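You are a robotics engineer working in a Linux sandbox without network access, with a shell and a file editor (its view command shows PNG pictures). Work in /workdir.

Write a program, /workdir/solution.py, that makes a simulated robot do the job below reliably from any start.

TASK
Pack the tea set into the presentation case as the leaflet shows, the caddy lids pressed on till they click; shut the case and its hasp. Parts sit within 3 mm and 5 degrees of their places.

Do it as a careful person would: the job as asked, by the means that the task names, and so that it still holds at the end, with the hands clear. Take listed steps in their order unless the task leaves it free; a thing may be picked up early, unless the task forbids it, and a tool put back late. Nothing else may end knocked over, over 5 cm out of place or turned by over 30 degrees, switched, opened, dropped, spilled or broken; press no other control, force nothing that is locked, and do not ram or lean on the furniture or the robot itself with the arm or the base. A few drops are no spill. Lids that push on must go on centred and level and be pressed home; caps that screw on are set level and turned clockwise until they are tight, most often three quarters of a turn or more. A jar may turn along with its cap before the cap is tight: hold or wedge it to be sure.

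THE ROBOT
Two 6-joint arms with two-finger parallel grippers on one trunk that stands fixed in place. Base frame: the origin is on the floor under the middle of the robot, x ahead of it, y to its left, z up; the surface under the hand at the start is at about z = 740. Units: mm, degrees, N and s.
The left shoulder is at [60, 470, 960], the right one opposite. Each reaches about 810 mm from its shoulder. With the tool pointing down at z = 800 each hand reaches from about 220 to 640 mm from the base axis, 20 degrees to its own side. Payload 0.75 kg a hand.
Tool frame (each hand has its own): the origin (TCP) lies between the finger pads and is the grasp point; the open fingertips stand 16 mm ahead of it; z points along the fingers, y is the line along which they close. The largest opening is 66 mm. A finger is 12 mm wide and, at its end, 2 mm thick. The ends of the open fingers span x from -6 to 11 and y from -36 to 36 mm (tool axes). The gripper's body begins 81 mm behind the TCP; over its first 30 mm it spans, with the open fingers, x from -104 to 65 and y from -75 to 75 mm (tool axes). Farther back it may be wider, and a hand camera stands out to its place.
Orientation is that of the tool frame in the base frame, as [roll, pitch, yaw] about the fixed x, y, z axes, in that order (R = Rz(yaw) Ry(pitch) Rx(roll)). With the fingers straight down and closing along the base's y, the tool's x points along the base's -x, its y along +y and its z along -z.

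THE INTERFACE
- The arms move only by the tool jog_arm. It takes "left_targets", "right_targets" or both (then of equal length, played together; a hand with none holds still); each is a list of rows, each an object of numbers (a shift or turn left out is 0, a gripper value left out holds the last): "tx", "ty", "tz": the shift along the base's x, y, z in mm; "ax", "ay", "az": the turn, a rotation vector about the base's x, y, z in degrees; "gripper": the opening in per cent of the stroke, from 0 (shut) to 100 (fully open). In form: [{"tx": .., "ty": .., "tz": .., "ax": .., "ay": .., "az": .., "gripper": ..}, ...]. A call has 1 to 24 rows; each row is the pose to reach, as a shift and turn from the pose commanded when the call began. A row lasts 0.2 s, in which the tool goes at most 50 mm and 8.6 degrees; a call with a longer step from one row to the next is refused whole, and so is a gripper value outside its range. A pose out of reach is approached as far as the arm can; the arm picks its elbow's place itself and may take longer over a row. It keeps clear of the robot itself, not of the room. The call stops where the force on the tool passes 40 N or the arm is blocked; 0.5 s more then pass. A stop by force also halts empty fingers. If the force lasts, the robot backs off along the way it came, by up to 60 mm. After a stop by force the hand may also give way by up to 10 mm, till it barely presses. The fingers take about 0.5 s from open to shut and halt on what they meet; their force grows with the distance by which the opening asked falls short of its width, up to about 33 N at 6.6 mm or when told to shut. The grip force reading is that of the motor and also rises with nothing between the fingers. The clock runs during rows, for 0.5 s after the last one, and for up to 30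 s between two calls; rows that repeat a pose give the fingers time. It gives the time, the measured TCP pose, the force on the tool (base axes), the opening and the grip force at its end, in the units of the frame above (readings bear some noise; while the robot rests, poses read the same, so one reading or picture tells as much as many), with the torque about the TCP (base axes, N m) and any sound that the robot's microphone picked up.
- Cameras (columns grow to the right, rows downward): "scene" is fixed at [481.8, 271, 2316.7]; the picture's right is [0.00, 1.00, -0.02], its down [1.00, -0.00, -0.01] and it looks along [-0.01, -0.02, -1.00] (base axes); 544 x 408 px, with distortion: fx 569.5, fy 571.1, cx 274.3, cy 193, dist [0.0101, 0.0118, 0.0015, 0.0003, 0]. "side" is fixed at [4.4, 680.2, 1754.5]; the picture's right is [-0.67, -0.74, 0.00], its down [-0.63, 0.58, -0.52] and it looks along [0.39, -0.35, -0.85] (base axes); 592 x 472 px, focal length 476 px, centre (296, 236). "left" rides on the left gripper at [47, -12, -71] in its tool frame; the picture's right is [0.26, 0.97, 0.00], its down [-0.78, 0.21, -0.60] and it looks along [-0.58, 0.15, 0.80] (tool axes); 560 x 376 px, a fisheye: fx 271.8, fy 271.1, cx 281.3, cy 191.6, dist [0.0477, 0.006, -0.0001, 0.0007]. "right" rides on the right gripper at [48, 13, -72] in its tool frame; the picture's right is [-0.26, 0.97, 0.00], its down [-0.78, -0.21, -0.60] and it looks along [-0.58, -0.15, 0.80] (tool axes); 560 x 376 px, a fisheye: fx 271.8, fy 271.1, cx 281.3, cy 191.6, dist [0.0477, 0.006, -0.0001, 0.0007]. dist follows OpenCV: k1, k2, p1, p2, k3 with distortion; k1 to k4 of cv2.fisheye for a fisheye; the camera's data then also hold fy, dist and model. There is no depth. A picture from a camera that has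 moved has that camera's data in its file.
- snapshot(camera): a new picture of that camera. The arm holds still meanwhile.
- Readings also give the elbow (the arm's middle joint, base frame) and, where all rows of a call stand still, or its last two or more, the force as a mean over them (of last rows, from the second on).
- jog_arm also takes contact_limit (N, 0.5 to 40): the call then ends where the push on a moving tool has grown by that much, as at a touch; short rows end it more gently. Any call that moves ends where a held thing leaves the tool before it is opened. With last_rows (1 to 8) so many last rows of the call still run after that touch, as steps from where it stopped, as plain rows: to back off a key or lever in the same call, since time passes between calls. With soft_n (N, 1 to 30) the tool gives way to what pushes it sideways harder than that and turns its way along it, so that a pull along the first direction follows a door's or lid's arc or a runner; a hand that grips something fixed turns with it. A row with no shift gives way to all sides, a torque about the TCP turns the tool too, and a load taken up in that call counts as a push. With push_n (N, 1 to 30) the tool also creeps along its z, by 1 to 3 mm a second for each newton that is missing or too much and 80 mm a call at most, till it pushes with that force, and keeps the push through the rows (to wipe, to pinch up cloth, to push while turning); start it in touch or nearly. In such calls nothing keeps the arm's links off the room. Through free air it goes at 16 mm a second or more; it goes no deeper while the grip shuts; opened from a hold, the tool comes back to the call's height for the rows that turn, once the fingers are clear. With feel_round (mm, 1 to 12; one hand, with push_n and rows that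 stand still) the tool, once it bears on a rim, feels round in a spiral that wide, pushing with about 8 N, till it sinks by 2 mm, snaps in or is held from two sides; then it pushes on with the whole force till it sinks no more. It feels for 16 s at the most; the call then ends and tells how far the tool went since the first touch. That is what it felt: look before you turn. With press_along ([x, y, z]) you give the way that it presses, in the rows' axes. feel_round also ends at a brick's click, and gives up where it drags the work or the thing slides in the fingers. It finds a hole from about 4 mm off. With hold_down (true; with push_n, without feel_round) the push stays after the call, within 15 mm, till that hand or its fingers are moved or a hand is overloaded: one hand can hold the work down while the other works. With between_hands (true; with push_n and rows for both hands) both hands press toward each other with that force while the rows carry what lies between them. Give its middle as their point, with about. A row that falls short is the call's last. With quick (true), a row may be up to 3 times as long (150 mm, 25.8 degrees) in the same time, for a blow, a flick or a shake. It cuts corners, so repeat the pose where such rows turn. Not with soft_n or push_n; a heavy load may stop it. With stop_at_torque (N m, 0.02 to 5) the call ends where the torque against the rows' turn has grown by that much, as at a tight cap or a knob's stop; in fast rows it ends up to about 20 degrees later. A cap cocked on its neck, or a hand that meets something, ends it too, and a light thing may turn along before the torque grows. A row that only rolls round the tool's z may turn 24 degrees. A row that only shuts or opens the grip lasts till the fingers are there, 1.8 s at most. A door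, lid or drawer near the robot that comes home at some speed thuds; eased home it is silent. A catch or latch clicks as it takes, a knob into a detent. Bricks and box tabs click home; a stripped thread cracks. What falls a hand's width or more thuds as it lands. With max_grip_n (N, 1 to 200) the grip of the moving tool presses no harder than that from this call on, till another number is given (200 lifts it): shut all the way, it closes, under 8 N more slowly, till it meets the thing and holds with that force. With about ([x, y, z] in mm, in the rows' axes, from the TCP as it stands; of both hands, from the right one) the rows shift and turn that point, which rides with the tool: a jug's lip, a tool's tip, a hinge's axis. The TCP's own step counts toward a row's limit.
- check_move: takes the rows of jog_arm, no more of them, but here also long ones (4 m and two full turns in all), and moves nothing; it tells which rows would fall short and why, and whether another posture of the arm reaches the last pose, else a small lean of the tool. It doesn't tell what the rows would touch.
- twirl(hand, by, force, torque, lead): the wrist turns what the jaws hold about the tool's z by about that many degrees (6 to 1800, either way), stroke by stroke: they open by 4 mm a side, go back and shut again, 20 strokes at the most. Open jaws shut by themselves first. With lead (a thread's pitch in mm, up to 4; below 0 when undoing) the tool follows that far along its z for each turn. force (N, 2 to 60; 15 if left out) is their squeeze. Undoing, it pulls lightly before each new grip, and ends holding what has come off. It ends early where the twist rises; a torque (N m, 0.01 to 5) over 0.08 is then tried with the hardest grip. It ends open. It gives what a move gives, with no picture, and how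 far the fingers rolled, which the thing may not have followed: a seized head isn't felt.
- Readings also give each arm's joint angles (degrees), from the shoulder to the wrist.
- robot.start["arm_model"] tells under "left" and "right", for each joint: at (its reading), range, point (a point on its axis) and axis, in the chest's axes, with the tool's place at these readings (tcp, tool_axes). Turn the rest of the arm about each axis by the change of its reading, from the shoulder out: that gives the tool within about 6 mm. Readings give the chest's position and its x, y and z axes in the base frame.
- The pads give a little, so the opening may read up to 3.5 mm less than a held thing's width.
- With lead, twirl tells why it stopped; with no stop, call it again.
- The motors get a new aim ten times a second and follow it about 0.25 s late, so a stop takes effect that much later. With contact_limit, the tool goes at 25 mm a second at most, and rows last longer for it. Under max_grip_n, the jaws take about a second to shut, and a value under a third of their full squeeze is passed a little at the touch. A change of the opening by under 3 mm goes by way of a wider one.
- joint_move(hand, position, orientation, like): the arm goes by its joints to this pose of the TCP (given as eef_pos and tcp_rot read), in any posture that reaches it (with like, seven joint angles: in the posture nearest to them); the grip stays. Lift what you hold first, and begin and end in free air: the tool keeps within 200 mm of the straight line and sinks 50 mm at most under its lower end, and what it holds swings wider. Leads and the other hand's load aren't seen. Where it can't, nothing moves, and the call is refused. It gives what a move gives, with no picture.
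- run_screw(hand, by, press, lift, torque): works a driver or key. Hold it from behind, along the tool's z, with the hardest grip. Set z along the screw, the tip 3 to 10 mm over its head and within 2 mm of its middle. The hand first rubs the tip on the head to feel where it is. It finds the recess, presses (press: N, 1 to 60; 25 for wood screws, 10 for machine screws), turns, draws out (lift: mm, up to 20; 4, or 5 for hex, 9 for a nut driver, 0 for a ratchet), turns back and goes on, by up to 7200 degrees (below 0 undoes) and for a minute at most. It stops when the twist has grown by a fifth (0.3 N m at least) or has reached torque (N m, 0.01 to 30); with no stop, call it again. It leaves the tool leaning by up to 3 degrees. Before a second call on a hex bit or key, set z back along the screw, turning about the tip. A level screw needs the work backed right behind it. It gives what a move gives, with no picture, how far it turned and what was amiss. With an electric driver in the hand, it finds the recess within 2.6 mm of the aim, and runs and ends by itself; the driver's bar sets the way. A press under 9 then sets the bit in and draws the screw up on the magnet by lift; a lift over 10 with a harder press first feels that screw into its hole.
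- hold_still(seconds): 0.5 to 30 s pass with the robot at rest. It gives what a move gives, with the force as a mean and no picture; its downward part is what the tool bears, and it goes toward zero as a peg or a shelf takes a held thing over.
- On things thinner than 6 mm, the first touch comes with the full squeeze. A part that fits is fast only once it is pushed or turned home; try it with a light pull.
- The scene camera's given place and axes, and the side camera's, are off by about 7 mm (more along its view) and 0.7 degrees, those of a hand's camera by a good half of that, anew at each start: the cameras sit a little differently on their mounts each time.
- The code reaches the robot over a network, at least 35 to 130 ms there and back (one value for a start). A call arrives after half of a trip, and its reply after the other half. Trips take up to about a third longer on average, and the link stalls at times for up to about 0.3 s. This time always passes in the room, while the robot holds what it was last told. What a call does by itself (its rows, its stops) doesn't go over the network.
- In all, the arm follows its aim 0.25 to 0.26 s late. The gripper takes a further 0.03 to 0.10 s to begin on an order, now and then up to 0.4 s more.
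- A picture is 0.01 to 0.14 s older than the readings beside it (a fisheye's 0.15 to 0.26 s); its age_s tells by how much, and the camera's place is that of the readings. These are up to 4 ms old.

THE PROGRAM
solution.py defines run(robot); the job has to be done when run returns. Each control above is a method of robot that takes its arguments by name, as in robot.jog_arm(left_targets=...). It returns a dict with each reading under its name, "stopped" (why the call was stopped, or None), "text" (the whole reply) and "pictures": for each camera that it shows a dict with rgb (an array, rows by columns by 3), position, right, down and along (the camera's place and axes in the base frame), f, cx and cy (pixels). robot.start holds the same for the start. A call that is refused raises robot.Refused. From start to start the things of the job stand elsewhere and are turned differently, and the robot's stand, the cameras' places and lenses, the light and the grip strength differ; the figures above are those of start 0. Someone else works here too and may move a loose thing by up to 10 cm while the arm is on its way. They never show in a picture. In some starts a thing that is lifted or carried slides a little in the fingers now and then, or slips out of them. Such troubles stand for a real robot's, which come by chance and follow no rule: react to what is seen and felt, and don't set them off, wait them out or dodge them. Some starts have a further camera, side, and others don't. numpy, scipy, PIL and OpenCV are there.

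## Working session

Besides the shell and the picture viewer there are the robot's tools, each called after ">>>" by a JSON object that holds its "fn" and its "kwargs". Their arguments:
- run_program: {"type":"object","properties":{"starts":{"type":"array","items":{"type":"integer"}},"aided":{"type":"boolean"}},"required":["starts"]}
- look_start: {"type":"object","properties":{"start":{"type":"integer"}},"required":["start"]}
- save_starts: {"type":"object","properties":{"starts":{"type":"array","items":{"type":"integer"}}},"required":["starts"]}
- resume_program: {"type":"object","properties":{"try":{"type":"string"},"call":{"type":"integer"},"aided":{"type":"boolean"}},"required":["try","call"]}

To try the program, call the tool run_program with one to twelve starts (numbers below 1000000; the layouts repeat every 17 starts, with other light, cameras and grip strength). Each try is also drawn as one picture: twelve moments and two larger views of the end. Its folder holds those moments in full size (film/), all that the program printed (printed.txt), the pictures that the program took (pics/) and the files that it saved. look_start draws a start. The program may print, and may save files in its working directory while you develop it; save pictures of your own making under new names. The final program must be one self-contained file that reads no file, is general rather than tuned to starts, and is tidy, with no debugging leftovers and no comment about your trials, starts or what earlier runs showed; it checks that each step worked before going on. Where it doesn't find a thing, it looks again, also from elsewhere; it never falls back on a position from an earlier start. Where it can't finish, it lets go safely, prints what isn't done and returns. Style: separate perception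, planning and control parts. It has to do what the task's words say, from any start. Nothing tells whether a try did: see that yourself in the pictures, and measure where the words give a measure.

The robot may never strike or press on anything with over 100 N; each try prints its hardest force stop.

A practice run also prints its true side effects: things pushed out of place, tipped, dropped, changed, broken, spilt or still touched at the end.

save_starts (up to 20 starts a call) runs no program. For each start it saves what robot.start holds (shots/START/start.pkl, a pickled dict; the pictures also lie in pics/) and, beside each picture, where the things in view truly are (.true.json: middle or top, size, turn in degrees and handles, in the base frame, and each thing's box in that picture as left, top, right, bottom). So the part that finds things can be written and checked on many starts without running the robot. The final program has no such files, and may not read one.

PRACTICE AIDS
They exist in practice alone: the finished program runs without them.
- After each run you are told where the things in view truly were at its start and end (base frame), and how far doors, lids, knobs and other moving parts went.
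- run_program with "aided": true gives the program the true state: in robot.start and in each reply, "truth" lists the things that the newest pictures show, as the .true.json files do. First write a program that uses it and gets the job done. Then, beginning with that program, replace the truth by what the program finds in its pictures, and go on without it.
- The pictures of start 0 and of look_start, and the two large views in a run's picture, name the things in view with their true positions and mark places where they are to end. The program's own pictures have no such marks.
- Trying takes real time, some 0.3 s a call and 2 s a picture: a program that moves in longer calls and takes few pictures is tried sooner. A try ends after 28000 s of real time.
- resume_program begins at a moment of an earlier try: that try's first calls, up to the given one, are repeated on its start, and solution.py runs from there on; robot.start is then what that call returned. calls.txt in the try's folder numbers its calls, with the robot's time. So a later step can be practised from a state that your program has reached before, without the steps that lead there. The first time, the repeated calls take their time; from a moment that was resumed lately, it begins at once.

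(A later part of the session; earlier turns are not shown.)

```bash
cd /workdir && wc -l src/*.py && cat build && cat src/o_handle.py
```

```text
   168 src/a_base.py
    89 src/b_arm.py
    65 src/c_colour.py
   209 src/d_edges.py
   164 src/e_shapes.py
   207 src/e_turned.py
   111 src/f_layout.py
   159 src/g_calibration.py
    69 src/h_eyes.py
   202 src/i_world.py
   119 src/j_eyes.py
   232 src/j_find.py
    97 src/j_track.py
   120 src/k_plan.py
   256 src/l_grasp.py
   122 src/l_haul.py
    37 src/l_places.py
    56 src/l_shut.py
   157 src/m_control.py
   140 src/n_rig.py
   198 src/o_handle.py
    59 src/o_shut.py
    72 src/p_job.py
  3108 total
#!/bin/bash
cd /workdir; cat src/*.py "$@" > solution.py; python3 -m py_compile solution.py && wc -l solution.py


# ======================================================================
# Control: taking parts and setting them down
# ======================================================================

GRIP_FORCE = 20.0
SEEN = 0.45


class Handler:
    """Carries parts, one leg at a time."""

    def __init__(self, rig):
        self.rig, self.world, self.eyes = rig, rig.world, rig.eyes

    def carry(self, part, leg):
        if self.take(part, leg):
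            self.put(leg.arm, leg.target)

    def take(self, part, leg):
        """Picks the part up, unless a close look shows that the grasp has to be planned anew."""
        arm, shape = leg.arm, part.shape
        self.rig.travel(arm, backed_off(part.T @ leg.grasp, HOVER), opening(shape, OPEN_PLAY))
        view = self.eyes.look(arm)
        seen = see_again(self.world, view, part)
        dev_view('hover', view, seen, part)  #DEV
        if seen.merit < SEEN:
            raise Lost(part, 'is not where it was')
        if shape.round:
            seen.T = pose(seen.T[:3, 3], turn_onto(part.T[:3, 2], seen.T[:3, 2]) @ part.T[:3, :3])
        change, part.T = difference(seen.T, part.T), seen.T
        if norm(change[:3]) > 7.0 or norm(change[3:]) > 9.0:
            return False
        ahead = apply(inverse(leg.grasp), shape.body)
        if not arm.reach_in(part.T @ leg.grasp, min(21.0 - ahead[np.abs(ahead[:, 0]) < 16.0, 2].min(), HOVER)):
            raise Lost(part, 'cannot be reached as it was seen')
        arm.set_gap(0.0, max_grip_n=GRIP_FORCE)
        say('   grip', arm.miss(part.T @ leg.grasp), 'gap', arm.gap, 'width', shape.width)  #DEV
        if not shape.width - 6.0 < arm.gap < shape.width + 3.0:
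            raise Lost(part, 'is not between the fingers')
        hold = inverse(arm.pose) @ part.T
        hold[1, 3] -= apply(hold, UP * shape.grip[0])[1]
        sunk = max(float(self.world.ground(part.middle)) - part.T[2, 3], 0.0) if part.tilt < 35 else 0.0
        arm.carry(part, hold)
        arm.follow([shifted(arm.pose, UP * (24.0 + sunk))], CREEP, free=False)
        return True

    def put(self, arm, target):
        """Sets the arm's load down at the target; tells the world where it has come to rest."""
        part = arm.load
        for attempt in range(4):
            seat = self.line_up(arm, target, attempt)
            if self.lower(arm, seat, target):
                break
            self.world.calibration.loosen('case', (2.0, 2.0, 0.7))
            arm.follow([shifted(seat, UP * (target.entry + 10.0))], CREEP, free=False)
        else:
            raise Trouble('the %s does not go into its place' % part.shape.name)
        if part.shape in (RED_LID, GREEN_LID) and target.place:
            self.press_home(arm)
        self.let_go(arm, target, seat @ arm.hold)

    def aim(self, arm, target):
        """The tool's pose with the load on the target, as a function that follows what further looks reveal."""
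        part, world = arm.load, self.world
        target = world.target_at(target.place) if target.place else target
        risks, poses = LegPlanner(self.rig, part).place_risks(arm, target, inverse(arm.hold)[None])
        say('   put risk %.2f' % risks.min())  #DEV
        if not np.isfinite(risks.min()):
            raise Trouble('the %s cannot be set down as it is held' % part.shape.name)
        rest = poses[risks.argmin(), 0] @ arm.hold
        in_case = inverse(world.case) @ rest
        return lambda: (world.case @ in_case if target.place else rest) @ inverse(arm.hold)

    def line_up(self, arm, target, attempt):
        """Brings the load just over the target; gives the tool's pose with the load seated."""
        part, seat = arm.load, self.aim(arm, target)
        if not attempt:
            self.rig.travel(arm, shifted(seat(), UP * (target.entry + 20.0)))
        for looks in range(5):
            before, hold = seat(), arm.hold
            view = self.eyes.look(arm)
            dev_view('held', view, part, Part(part.shape, arm.pose @ hold))  #DEV
            if target.place and 'case' in view.astray:
                raise Trouble('the case is not where it was')
            change = difference(seat(), before)
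            if norm(change[3:]) > 7.0:
                seat = self.aim(arm, target)
                self.rig.travel(arm, shifted(seat(), UP * (target.entry + 20.0)))
            elif not target.place or (looks or attempt) and norm(change[:3]) < 2.5:
                break
            else:
                arm.follow([shifted(seat(), UP * (target.entry + 8.0))], CREEP, rest=2)
        above, foot = shifted(seat(), UP * (target.entry + 3.0)), arm.hold[:3, 3]
        if attempt > 1:
            above = shifted(above, 1.2 * bearing(137.0 * attempt))
        arm.follow([above], CREEP, rest=2)
        arm.settle(above, 0.7 if target.place else 2.5, foot, 5)
        say('   above', arm.miss(above, foot))  #DEV
        return shifted(above, -UP * (target.entry + 3.0))

    def lower(self, arm, seat, target):
        """Lowers the load to its seat; tells whether it has passed the rim."""
        foot = arm.hold[:3, 3]
        if target.place:
            arm.follow([shifted(seat, UP * max(target.entry - 6.5, -1.0))], (4.0, 4.0), free=False, rest=2)
            say('   lowered', arm.miss(seat, foot), 'entry', target.entry)  #DEV
            if arm.miss(seat, foot)[2] > target.entry - 2.8:
                return False
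        for depth in (1.0, 3.0):
            if arm.miss(seat, foot)[2] > 0.5 * depth:
                arm.follow([shifted(seat, -UP * depth)], CREEP, free=False, rest=2)
                say('   seated', arm.miss(seat, foot))  #DEV
        return True

    def press_home(self, arm):
        before = arm.pose  #DEV
        for force in (12.0, 20.0, 28.0):
            reply = arm.send([arm.drive.command] * 12, push_n=force, press_along=[0.0, 0.0, -1.0], soft_n=2.0)
            say('   pressed', force, arm.miss(before), reply['text'][-900:])  #DEV
            if 'click' in reply['text']:
                break
        self.world.calibration.loosen('case', (3.0, 3.0, 1.0))

    def let_go(self, arm, target, T):
        """Opens the fingers, backs off, and sees how the part has come to rest; T is where it should be."""
        part, place, world = arm.load, target.place, self.world
        arm.set_gap(opening(part.shape, RELEASE_PLAY))
        arm.carry(None, None)
        part.T, part.place = T if place else world.dropped(part.shape, T), place
        arm.back_off()
        if place:
            world.calibration.loosen('case', (0.7, 0.7, 0.25))
        view = self.eyes.look(arm)
        seen = see_packed(world, view, part, place) if place else see_again(world, view, part)
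        dev_view('left', view, seen, part)  #DEV
        if seen.merit < SEEN:
            part.place = None
            raise Lost(part, 'is not seen where it was set down')
        part.T = seen.T
        if place:
            world.judge(part)


class Hauler:
    """Slides the case round to face the robot."""

    def __init__(self, rig):
        self.rig, self.world, self.handler = rig, rig.world, Handler(rig)

    def is_done(self):
        return is_handy(self.world) and not stranded(self.rig, self.world.case)

    def step(self):
        """Moves a part out of the case's way, or the case away from such a part, or else pulls the case along its way."""
        way, blockers = way_round(self.world)
        blockers += [part for part in stranded(self.rig, self.world.case if is_handy(self.world) else way[-1])
                     if part not in blockers]
        say(' way', [(*T[:2, 3].round().tolist(), round(heading(T[:3, 0]))) for T in way[::4]], [p.shape.name for p in blockers])  #DEV

        def keep_out(points, radius):
            return np.min([case_clearance(way, points + UP * height).min(0) for height in (10.0, 55.0)], 0) < radius + 26.0

        if blockers:
            legs = {part: LegPlanner(self.rig, part).fetch(keep_out) for part in blockers}
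            part = min(blockers, key=lambda part: legs[part].risk if legs[part] else np.inf)
            way = way_aside(self.world, part)
            if legs[part] and (legs[part].risk < RISKY or len(way) < 2):
                return self.handler.carry(part, legs[part])
        self.pull(way)

    def pull(self, way):
        haul, world = plan_haul(self.rig, way), self.world
        arm = haul.arm
        say(' haul', arm.side, haul.width, haul.grasp[:2, 3], 'lean %.0f' % lean_of(haul.grasp), len(haul.way), '%.2f' % haul.merit)  #DEV
        self.rig.travel(arm, backed_off(world.case @ haul.grasp, HOVER), haul.width + OPEN_PLAY)
        if 'case' in self.rig.eyes.look(arm).astray or not arm.reach_in(world.case @ haul.grasp, 20.0):
            raise Trouble('the case is not where it was')
        arm.set_gap(0.0, max_grip_n=200.0)
        say('   grip', arm.miss(world.case @ haul.grasp), 'gap', arm.gap)  #DEV
        if abs(arm.gap - haul.width) > 6.0:
            raise Trouble('the case is not between the fingers')
        grasp, before = inverse(world.case) @ arm.pose, world.landmarks()
        goal = haul.way[-1] @ grasp
        arm.follow(haul.way @ grasp, (12.0, 3.0), free=False, rest=2)
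        say('   pulled', difference(arm.pose, goal), arm.gap)  #DEV
        lag = np.clip(difference(goal, arm.pose) * vec(1, 1, 0, 0, 0, 1), -12.0, 12.0)
        arm.follow([moved(goal, 1.6 * lag)], (6.0, 2.0), free=False, rest=2)
        say('   pulled', difference(arm.pose, goal), arm.gap)  #DEV
        arm.follow([arm.pose], free=False)
        world.calibration.set_landmark('case', arm.pose @ inverse(grasp))
        world.follow(before)
        case = world.case  #DEV
        arm.set_gap(haul.width + OPEN_PLAY)
        arm.back_off()
        self.rig.get_bearings()
        say('   case', world.case[:2, 3], heading(world.case[:3, 0]), 'slip', difference(world.case, case))  #DEV
```

```bash
cd /workdir && cat src/m_control.py src/n_rig.py src/p_job.py
```

```text
# ======================================================================
# Control: moving a soft arm accurately
# ======================================================================

ROW_KEYS = ('tx', 'ty', 'tz', 'ax', 'ay', 'az')
CREEP = (10.0, 4.0)


class Drive:
    """A Kalman filter on how an arm trails its command: by gravity, by a dead band against its motion, and by a drift.

    The commanded pose itself is never read, so a shift of it and a turn about its own axes are estimated too.
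    """
    OFFSET, SAG, BAND, DRIFT = (slice(i, i + 6) for i in range(0, 24, 6))
    NOISE, WANDER = vec(0.12, 0.1, 0.12, 0.14, 0.15, 0.2), vec(0.05, 0.14, 0.12, 0.1, 0.1, 0.08)

    def __init__(self, linkage, angles):
        self.linkage = linkage
        self.x = np.r_[np.zeros(6), 0, -0.8, -0.55, -0.4, -0.2, 0, 0.11, 0.68, 0.43, 0.09, 0.12, 0.18, np.zeros(6)]
        self.P = np.diag(np.r_[np.zeros(6), 0, 0.12, 0.15, 0.6, 0.5, 0, 0.03, 0.08, 0.06, 0.04, 0.04, 0.05, self.WANDER] ** 2)
        self.command = None
        self.restart(angles)

    def restart(self, angles):
        """Guesses the command afresh from where the arm rests."""
        self.command = self.linkage.tool(angles + self.lag(angles, 0.0))
        self.P[self.OFFSET], self.P[:, self.OFFSET] = 0.0, 0.0
        self.P[self.OFFSET, self.OFFSET] = np.diag(vec(3.0, 3.0, 4.0, 0.8, 0.8, 0.4) ** 2)

    def terms(self, angles, lead):
        """The factors of the sags, the dead bands and the drifts in the joints' lags; lead is from -1 to 1."""
        loads = self.linkage.loads(angles)
        return loads, lead * (1 + vec(0, 0.8, 0.3, 0, 0, 0) * (np.abs(loads) - 1)), np.ones_like(loads)

    def lag(self, angles, lead):
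        return sum(term * self.x[block] for term, block in zip(self.terms(angles, lead), (self.SAG, self.BAND, self.DRIFT)))

    def wander(self, travel):
        keep = 0.97 * math.exp(-travel / 40.0)
        self.x[self.DRIFT] *= keep
        self.P[self.DRIFT] *= keep
        self.P[:, self.DRIFT] *= keep
        self.P[self.DRIFT, self.DRIFT] += np.diag(self.WANDER ** 2 * (1 - keep ** 2))

    def _offset(self, step):
        return pose(self.command[:3, 3] + step[:3], self.command[:3, :3] @ turn(step[3:]))

    def learn(self, angles, lead, slid):
        """Takes in where the joints that slid came to rest."""
        aims = self.linkage.solve(np.array([self._offset(step) for step in np.vstack([np.zeros(6), 0.01 * np.eye(6)])]))[0]
        H = np.hstack([(aims[0] - aims[1:]).T / 0.01] + [np.diag(term) for term in self.terms(angles, lead)])[slid]
        surprise = (aims[0] - angles - self.lag(angles, lead))[slid]
        S = H @ self.P @ H.T + np.diag(self.NOISE[slid] ** 2)
        S *= max(1.0, surprise @ np.linalg.solve(S, surprise) / 20.0)
        gain = self.P @ H.T @ np.linalg.inv(S)
        self.x += gain @ surprise
        self.P -= gain @ H @ self.P
        self.command = self._offset(self.x[self.OFFSET])
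        self.x[self.OFFSET] = 0.0


class Arm:
    """Takes a tool to true poses."""

    def __init__(self, robot, side, calibration):
        self.robot, self.side, self.calibration = robot, side, calibration
        self.linkage = calibration.linkages[side]
        self.load, self.hold = None, None
        self.take(robot.start)
        self.drive = Drive(self.linkage, self.angles)

    def take(self, reading):
        self.angles = self.linkage.solve(read_pose(reading, self.side))[0]
        self.gap = reading[self.side + '_finger_gap']
        self.force = np.array(reading[self.side + '_force'], float)
        self.calibration.travel(self.side, self.angles)
        self.carry(self.load, self.hold)

    def carry(self, part, hold):
        """From now on the part, if any, rides with the tool, at the pose hold in its frame."""
        self.load, self.hold = part, hold
        if part:
            part.T = self.pose @ hold

    def balls(self, gap=0.0):
        """The hand, with the fingers at least so wide, and its load, as balls in the tool's frame."""
        balls = hand_balls(max(self.gap, gap))
        if self.load:
            points = apply(self.hold, np.vstack(self.load.shape.hulls))
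            balls = np.vstack([balls, np.c_[points, np.zeros(len(points))]])
        return balls

    @property
    def pose(self):
        return self.calibration.tool(self.side, self.angles)

    def send(self, commands, **options):
        """Plays commanded poses; gap sets the fingers' opening (mm) from the first row on."""
        gap = options.pop('gap', None)
        extra = {} if gap is None else {'gripper': float(np.clip(100.0 * gap / FULL_GAP, 0.0, 100.0))}
        commands = [T for a, b in zip([self.drive.command] + commands, commands) for T in between(a, b, 48.0, 8.3)]
        for first in range(0, len(commands), 24):
            chunk, begin = commands[first:first + 24], self.angles
            rows = [dict(zip(ROW_KEYS, difference(T, self.drive.command).tolist()), **extra) for T in chunk]
            reply = self.robot.jog_arm(**{self.side + '_targets': rows}, **options)
            self.take(reply)
            self.drive.command = chunk[-1]
            self.drive.wander(norm(self.angles - begin))
            if reply['stopped'] or 'push_n' in options:
                self.drive.restart(self.angles)
                break
        if self.load and gap is None and self.gap < self.load.shape.width - 7.0:
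            raise Lost(self.load, 'has slipped out of the fingers')
        return reply

    def follow(self, path, pace=(36.0, 7.0), free=True, rest=1, **options):
        """Moves through true poses. Only a free move, which touches nothing, tells how the joints trail."""
        path = [T for a, b in zip([self.pose] + list(path), path) for T in between(a, b, *pace)]
        goals = self.calibration.angles_for(self.side, np.array(path))[0]
        begin, leads = self.angles, [np.zeros(6)]
        for step in np.diff(np.vstack([begin, goals]), axis=0):
            leads.append(np.clip(leads[-1] + 14.0 * step, -1.0, 1.0))
        aims = np.clip(goals + self.drive.lag(goals, np.array(leads[1:])), *(self.linkage.limits + [0.2, -0.2]).T)
        commands = list(self.linkage.tool(aims))
        reply = self.send(commands + commands[-1:] * rest, **options)
        slid = (np.abs(leads[-1]) > 0.95) & (np.abs(self.angles - begin) > 0.06)
        if free and not reply['stopped'] and slid.any():
            self.drive.learn(self.angles, leads[-1], slid)
        return reply

    def miss(self, T, point=(0.0, 0.0, 0.0)):
        """How far a point of the tool is from where it is with the tool at T."""
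        return apply(self.pose, point) - apply(T, point)

    def settle(self, T, tolerance, point=(0.0, 0.0, 0.0), tries=4):
        """Corrects the pose till the point is within the tolerance, or twice that in height."""
        for _ in range(tries):
            if norm(self.miss(T, point) * vec(1, 1, 0.5)) < tolerance:
                break
            self.follow([T], rest=2)
        return norm(self.miss(T, point) * vec(1, 1, 0.5))

    def reach_in(self, goal, clear):
        """Comes along the tool's axis to a pose, slowly over the last stretch; tells whether it got there."""
        near = backed_off(goal, clear)
        self.follow([near], rest=2)
        self.settle(near, 1.5)
        self.follow([goal], CREEP, rest=2)
        say('   reached', self.miss(goal))  #DEV
        return norm(self.miss(goal)) < 7.0 and self.settle(goal, 1.6, tries=2) < 3.5

    def back_off(self, distance=HOVER):
        self.follow([backed_off(self.pose, min(20.0, distance)), backed_off(self.pose, distance)], (20.0, 6.0), rest=2)

    def set_gap(self, gap, **options):
        return self.send([self.drive.command], gap=gap, **options)


class Rig:
    """Both arms, with their cameras, in the world."""

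    def __init__(self, robot):
        self.robot = robot
        self.calibration = Calibration(robot.start, {side: Linkage(robot.start, side) for side in SIDES})
        self.world = World(self.calibration)
        self.eyes = Eyes(robot, self.world)
        self.arms = [Arm(robot, side, self.calibration) for side in SIDES]

    def other(self, arm):
        return self.arms[arm is self.arms[0]]

    def parking_pose(self, arm):
        y = self.world.middle[1]
        point = vec(330.0, max(y + 380.0, 430.0) if arm.side == 'left' else max(y - 480.0, -470.0), 960.0)
        return pose(point, tool_axes(arm.linkage.azimuth(point)))

    def parked_hand(self, arm):
        return block(*HAND_BOUNDS, self.parking_pose(arm))

    def solids_for(self, arm, but=()):
        """All that the arm has to keep clear of, the other hand as it is parked included."""
        return self.world.solids(but) + [self.parked_hand(self.other(arm))]

    def is_parked(self, arm):
        return norm(arm.miss(self.parking_pose(arm))) < 30.0

    def park(self, arm):
        if not self.is_parked(arm):
            idle = block(*HAND_BOUNDS, self.other(arm).pose)
            self._go(arm, self.parking_pose(arm), self.world.solids([arm.load]) + [idle], None if arm.load else FULL_GAP)

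    def travel(self, arm, goal, gap=None):
        """Takes the hand and its load to a pose, after the other one has made way."""
        self.park(self.other(arm))
        self._go(arm, goal, self.solids_for(arm, [arm.load]), gap)

    def _go(self, arm, goal, solids, gap):
        for margin in (20.0, 12.0, 5.0):
            route = plan_route(arm.linkage, arm.pose, goal, arm.balls(gap or 0.0), solids, margin)
            if route is not None:
                stopped = arm.follow(route, rest=2, gap=gap)['stopped']
                if stopped or arm.settle(goal, 12.0, tries=1) > 15.0:
                    raise Trouble('the %s arm was held up on its way' % arm.side)
                return
        raise Trouble('the %s arm finds no free way' % arm.side)

    def get_bearings(self):
        """Moves the hands aside and finds the case and the boards; gives the view from above."""
        if not self.world.board_names and not self.world.survey_from_above(self.eyes.overhead(self.robot.start['pictures']['scene'])):
            raise Trouble('the case or a board is not in sight')
        for arm in self.arms:
            self.park(arm)
        return self.eyes.find_landmarks()

    def take_stock(self):
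        """Looks for the parts whose places are not known, and takes closer looks at whatever is in doubt."""
        world = self.world
        world.unknown = []
        views = self.survey(self.busy_points(self.get_bearings()))
        visited = []
        for rounds_left in (3, 2, 1, 0):
            found, doubtful = find_parts(world, views, world.middle[:2] + (-230, -600), world.middle[:2] + (330, 580))
            fresh = [spot for spot in doubtful if all(norm(spot - other) > 25.0 for other in visited)]
            unsure = [part for part in found if rounds_left and any(norm((part.middle - spot)[:2]) < 35.0 for spot in fresh)]
            world.parts += [part for part in found if part not in unsure]
            say('  stock', [(p.shape.name, round(p.merit, 2), p.middle.round(), round(p.tilt)) for p in found if p.merit < 0.7 or len(found) < 4], 'unsure', len(unsure), 'spots', len(fresh), 'missing', [s.name for s in world.missing()])  #DEV
            world.unknown = [spot for spot in doubtful if world.missing()
                             and all(norm((part.middle - spot)[:2]) > 35.0 for part in world.parts)]
            if not world.missing() or not fresh or not rounds_left:
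                return
            for spot in fresh[:len(world.missing()) + 1]:
                visited.append(spot)
                views += self.close_looks(spot)

    def close_looks(self, spot):
        """Up to two close views of a spot, from different sides."""
        options = []
        for arm in self.arms:
            poses = close_viewpoints(arm.linkage, spot + 10.0 * UP)
            eyes = (poses @ self.calibration.mount(arm.side))[:, :3, 3]
            good = arm_room(arm.linkage, poses, hand_balls(FULL_GAP), self.solids_for(arm)) > 14.0
            good &= ~self.world.behind_case(eyes, spot[None], 10.0)[:, 0]
            options += [(arm, T, unit(eye - spot)) for T, eye in zip(poses[good], eyes[good])]
        views = []
        while options and len(views) < 2:
            arm, T, sight = max(options, key=lambda option: option[2][2] - 0.1 * self.is_parked(option[0]))
            options = [option for option in options if angle_between(option[2], sight) > 28.0]
            self.travel(arm, T, FULL_GAP)
            views.append(self.eyes.look(arm))
        return views

    def survey(self, points, most=16):
        """Takes views till each point has been shown well twice; gives the views."""
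        options = []
        for arm in self.arms:
            poses = viewpoints(arm.linkage)
            poses = poses[arm_room(arm.linkage, poses, hand_balls(FULL_GAP), self.solids_for(arm)) > 25.0]
            cameras = poses @ self.calibration.mount(arm.side)
            qualities = [sight_quality(self.world, self.eyes.blank[arm.side], cameras[i:i + 100], points)
                         for i in range(0, len(poses), 100)]
            options += [(arm, T, quality) for T, quality in zip(poses, np.concatenate(qualities))]
        qualities = np.array([option[2] for option in options])
        places = np.array([option[1][:3, 3] for option in options])
        chosen, need, enough = [], np.full(len(points), 2.0), max(0.03 * len(points), 1.5)
        while len(chosen) < most:
            gains = np.minimum(qualities, need) @ np.minimum(need, 1.5)
            if gains.max() < enough:
                break
            best = gains.argmax()
            chosen.append(options[best][:2])
            need = np.maximum(need - qualities[best], 0.0)
            nearby = np.linalg.norm(places - places[best], axis=1) < 90.0
            qualities[nearby] *= np.where(qualities[best] > 0.2, 0.2, 1.0)
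        views = []
        for arm in sorted(self.arms, key=self.is_parked):
            poses = [T for owner, T in chosen if owner is arm]
            while poses:
                nearest = np.argmin([norm((arm.linkage.solve(T)[0] - arm.angles) * vec(2, 2, 2, 1, 1, 0.5)) for T in poses])
                self.travel(arm, poses.pop(nearest), FULL_GAP)
                views.append(self.eyes.look(arm))
        for view in views:
            self.eyes.relocate(view)
        return views

    def busy_points(self, view):
        """Points of the work area in which an overhead view shows neither bare ground nor a known part."""
        chart, world = Chart(view, TABLE_Z + 15.0), self.world
        known = np.zeros_like(view.hidden)
        for hull in world.covers():
            paint_hull(known, view, hull)
        busy = ~among(chart.labels, (TABLE, BOARD)) & (sample(grown(known, 2), view.project(chart.points)) == 0)
        busy = cv2.dilate(cv2.morphologyEx(np.uint8(busy), cv2.MORPH_OPEN, np.ones((3, 3))), np.ones((5, 5)))
        points = chart.points[::5, ::5][busy[::5, ::5] > 0]
        points = points[world.in_work_area(points) & ~world.over_case(points, 15.0)]
        in_case = apply(world.case, [(x, y, INSERT_TOP) for x in range(-140, 141, 35) for y in range(-80, 81, 40)])
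        return np.vstack([points, in_case]) if world.parts else points


# ======================================================================
# The job
# ======================================================================

class Job:
    """Does the steps in their order, and recovers from what goes wrong in them."""

    def __init__(self, robot):
        self.rig = Rig(robot)
        self.world, self.handler = self.rig.world, Handler(self.rig)

    def work(self):
        world = self.world
        self.insist('finding the parts', lambda: world.parts, self.rig.take_stock)
        hauler = Hauler(self.rig)
        self.insist('turning the case toward the robot', lambda: any(part.place for part in world.parts) or hauler.is_done(), hauler.step, 16)
        for place in PLACES:
            self.insist('packing the ' + place.name, lambda: world.packed(place), lambda: self.fill(place), 12)
        self.shut()

    def shut(self):
        world, closer = self.world, Closer(self.rig)
        self.insist('shutting the lid', lambda: not world.lid_angle, closer.lower_lid)
        self.insist('shutting the hasp', lambda: world.hasp_shut, closer.push_hasp)
        for arm in self.rig.arms:
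            self.rig.park(arm)

    def insist(self, what, is_done, step, tries=4):
        for _ in range(tries):
            if is_done():
                return
            checkpoint(self, what)  #DEV
            try:
                step()
            except Trouble as trouble:
                print('%s: %s' % (what, trouble))
                say('!! trouble:', trouble)  #DEV
                self.recover(trouble)
        if not is_done():
            raise Trouble(what)

    def recover(self, trouble):
        """Frees the hands, and looks again at whatever may have moved."""
        rig = self.rig
        for arm in rig.arms:
            if isinstance(trouble, Lost) and arm.load is trouble.part:
                arm.carry(None, None)
            if not rig.is_parked(arm):
                if not arm.load:
                    arm.set_gap(min(arm.gap + 8.0, FULL_GAP))
                if arm.pose[2, 3] < TABLE_Z + 130.0:
                    arm.follow([shifted(arm.pose, 40.0 * UP) if arm.load else backed_off(arm.pose, 50.0)], CREEP, free=False)
        if isinstance(trouble, Lost):
            self.world.parts.remove(trouble.part)
            rig.take_stock()
            return
        rig.get_bearings()
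        for arm in rig.arms:
            if arm.load:
                self.handler.put(arm, LegPlanner(rig, arm.load).way_down(arm))

    def fill(self, place):
        """Carries a part one leg toward the place."""
        target = self.world.target_at(place)
        parts = [part for part in self.world.parts if part.shape is place.shape and not part.place]
        if not parts:
            return self.rig.take_stock()
        part, leg = plan_leg(self.rig, parts, target)
        say(' leg', place.name, leg.arm.side, 'risk %.2f' % leg.risk, 'lean %.0f' % lean_of(part.T @ leg.grasp), 'tilt %.0f' % part.tilt, 'final' if leg.target.place else leg.target.T[:3, 3])  #DEV
        self.handler.carry(part, leg)
```

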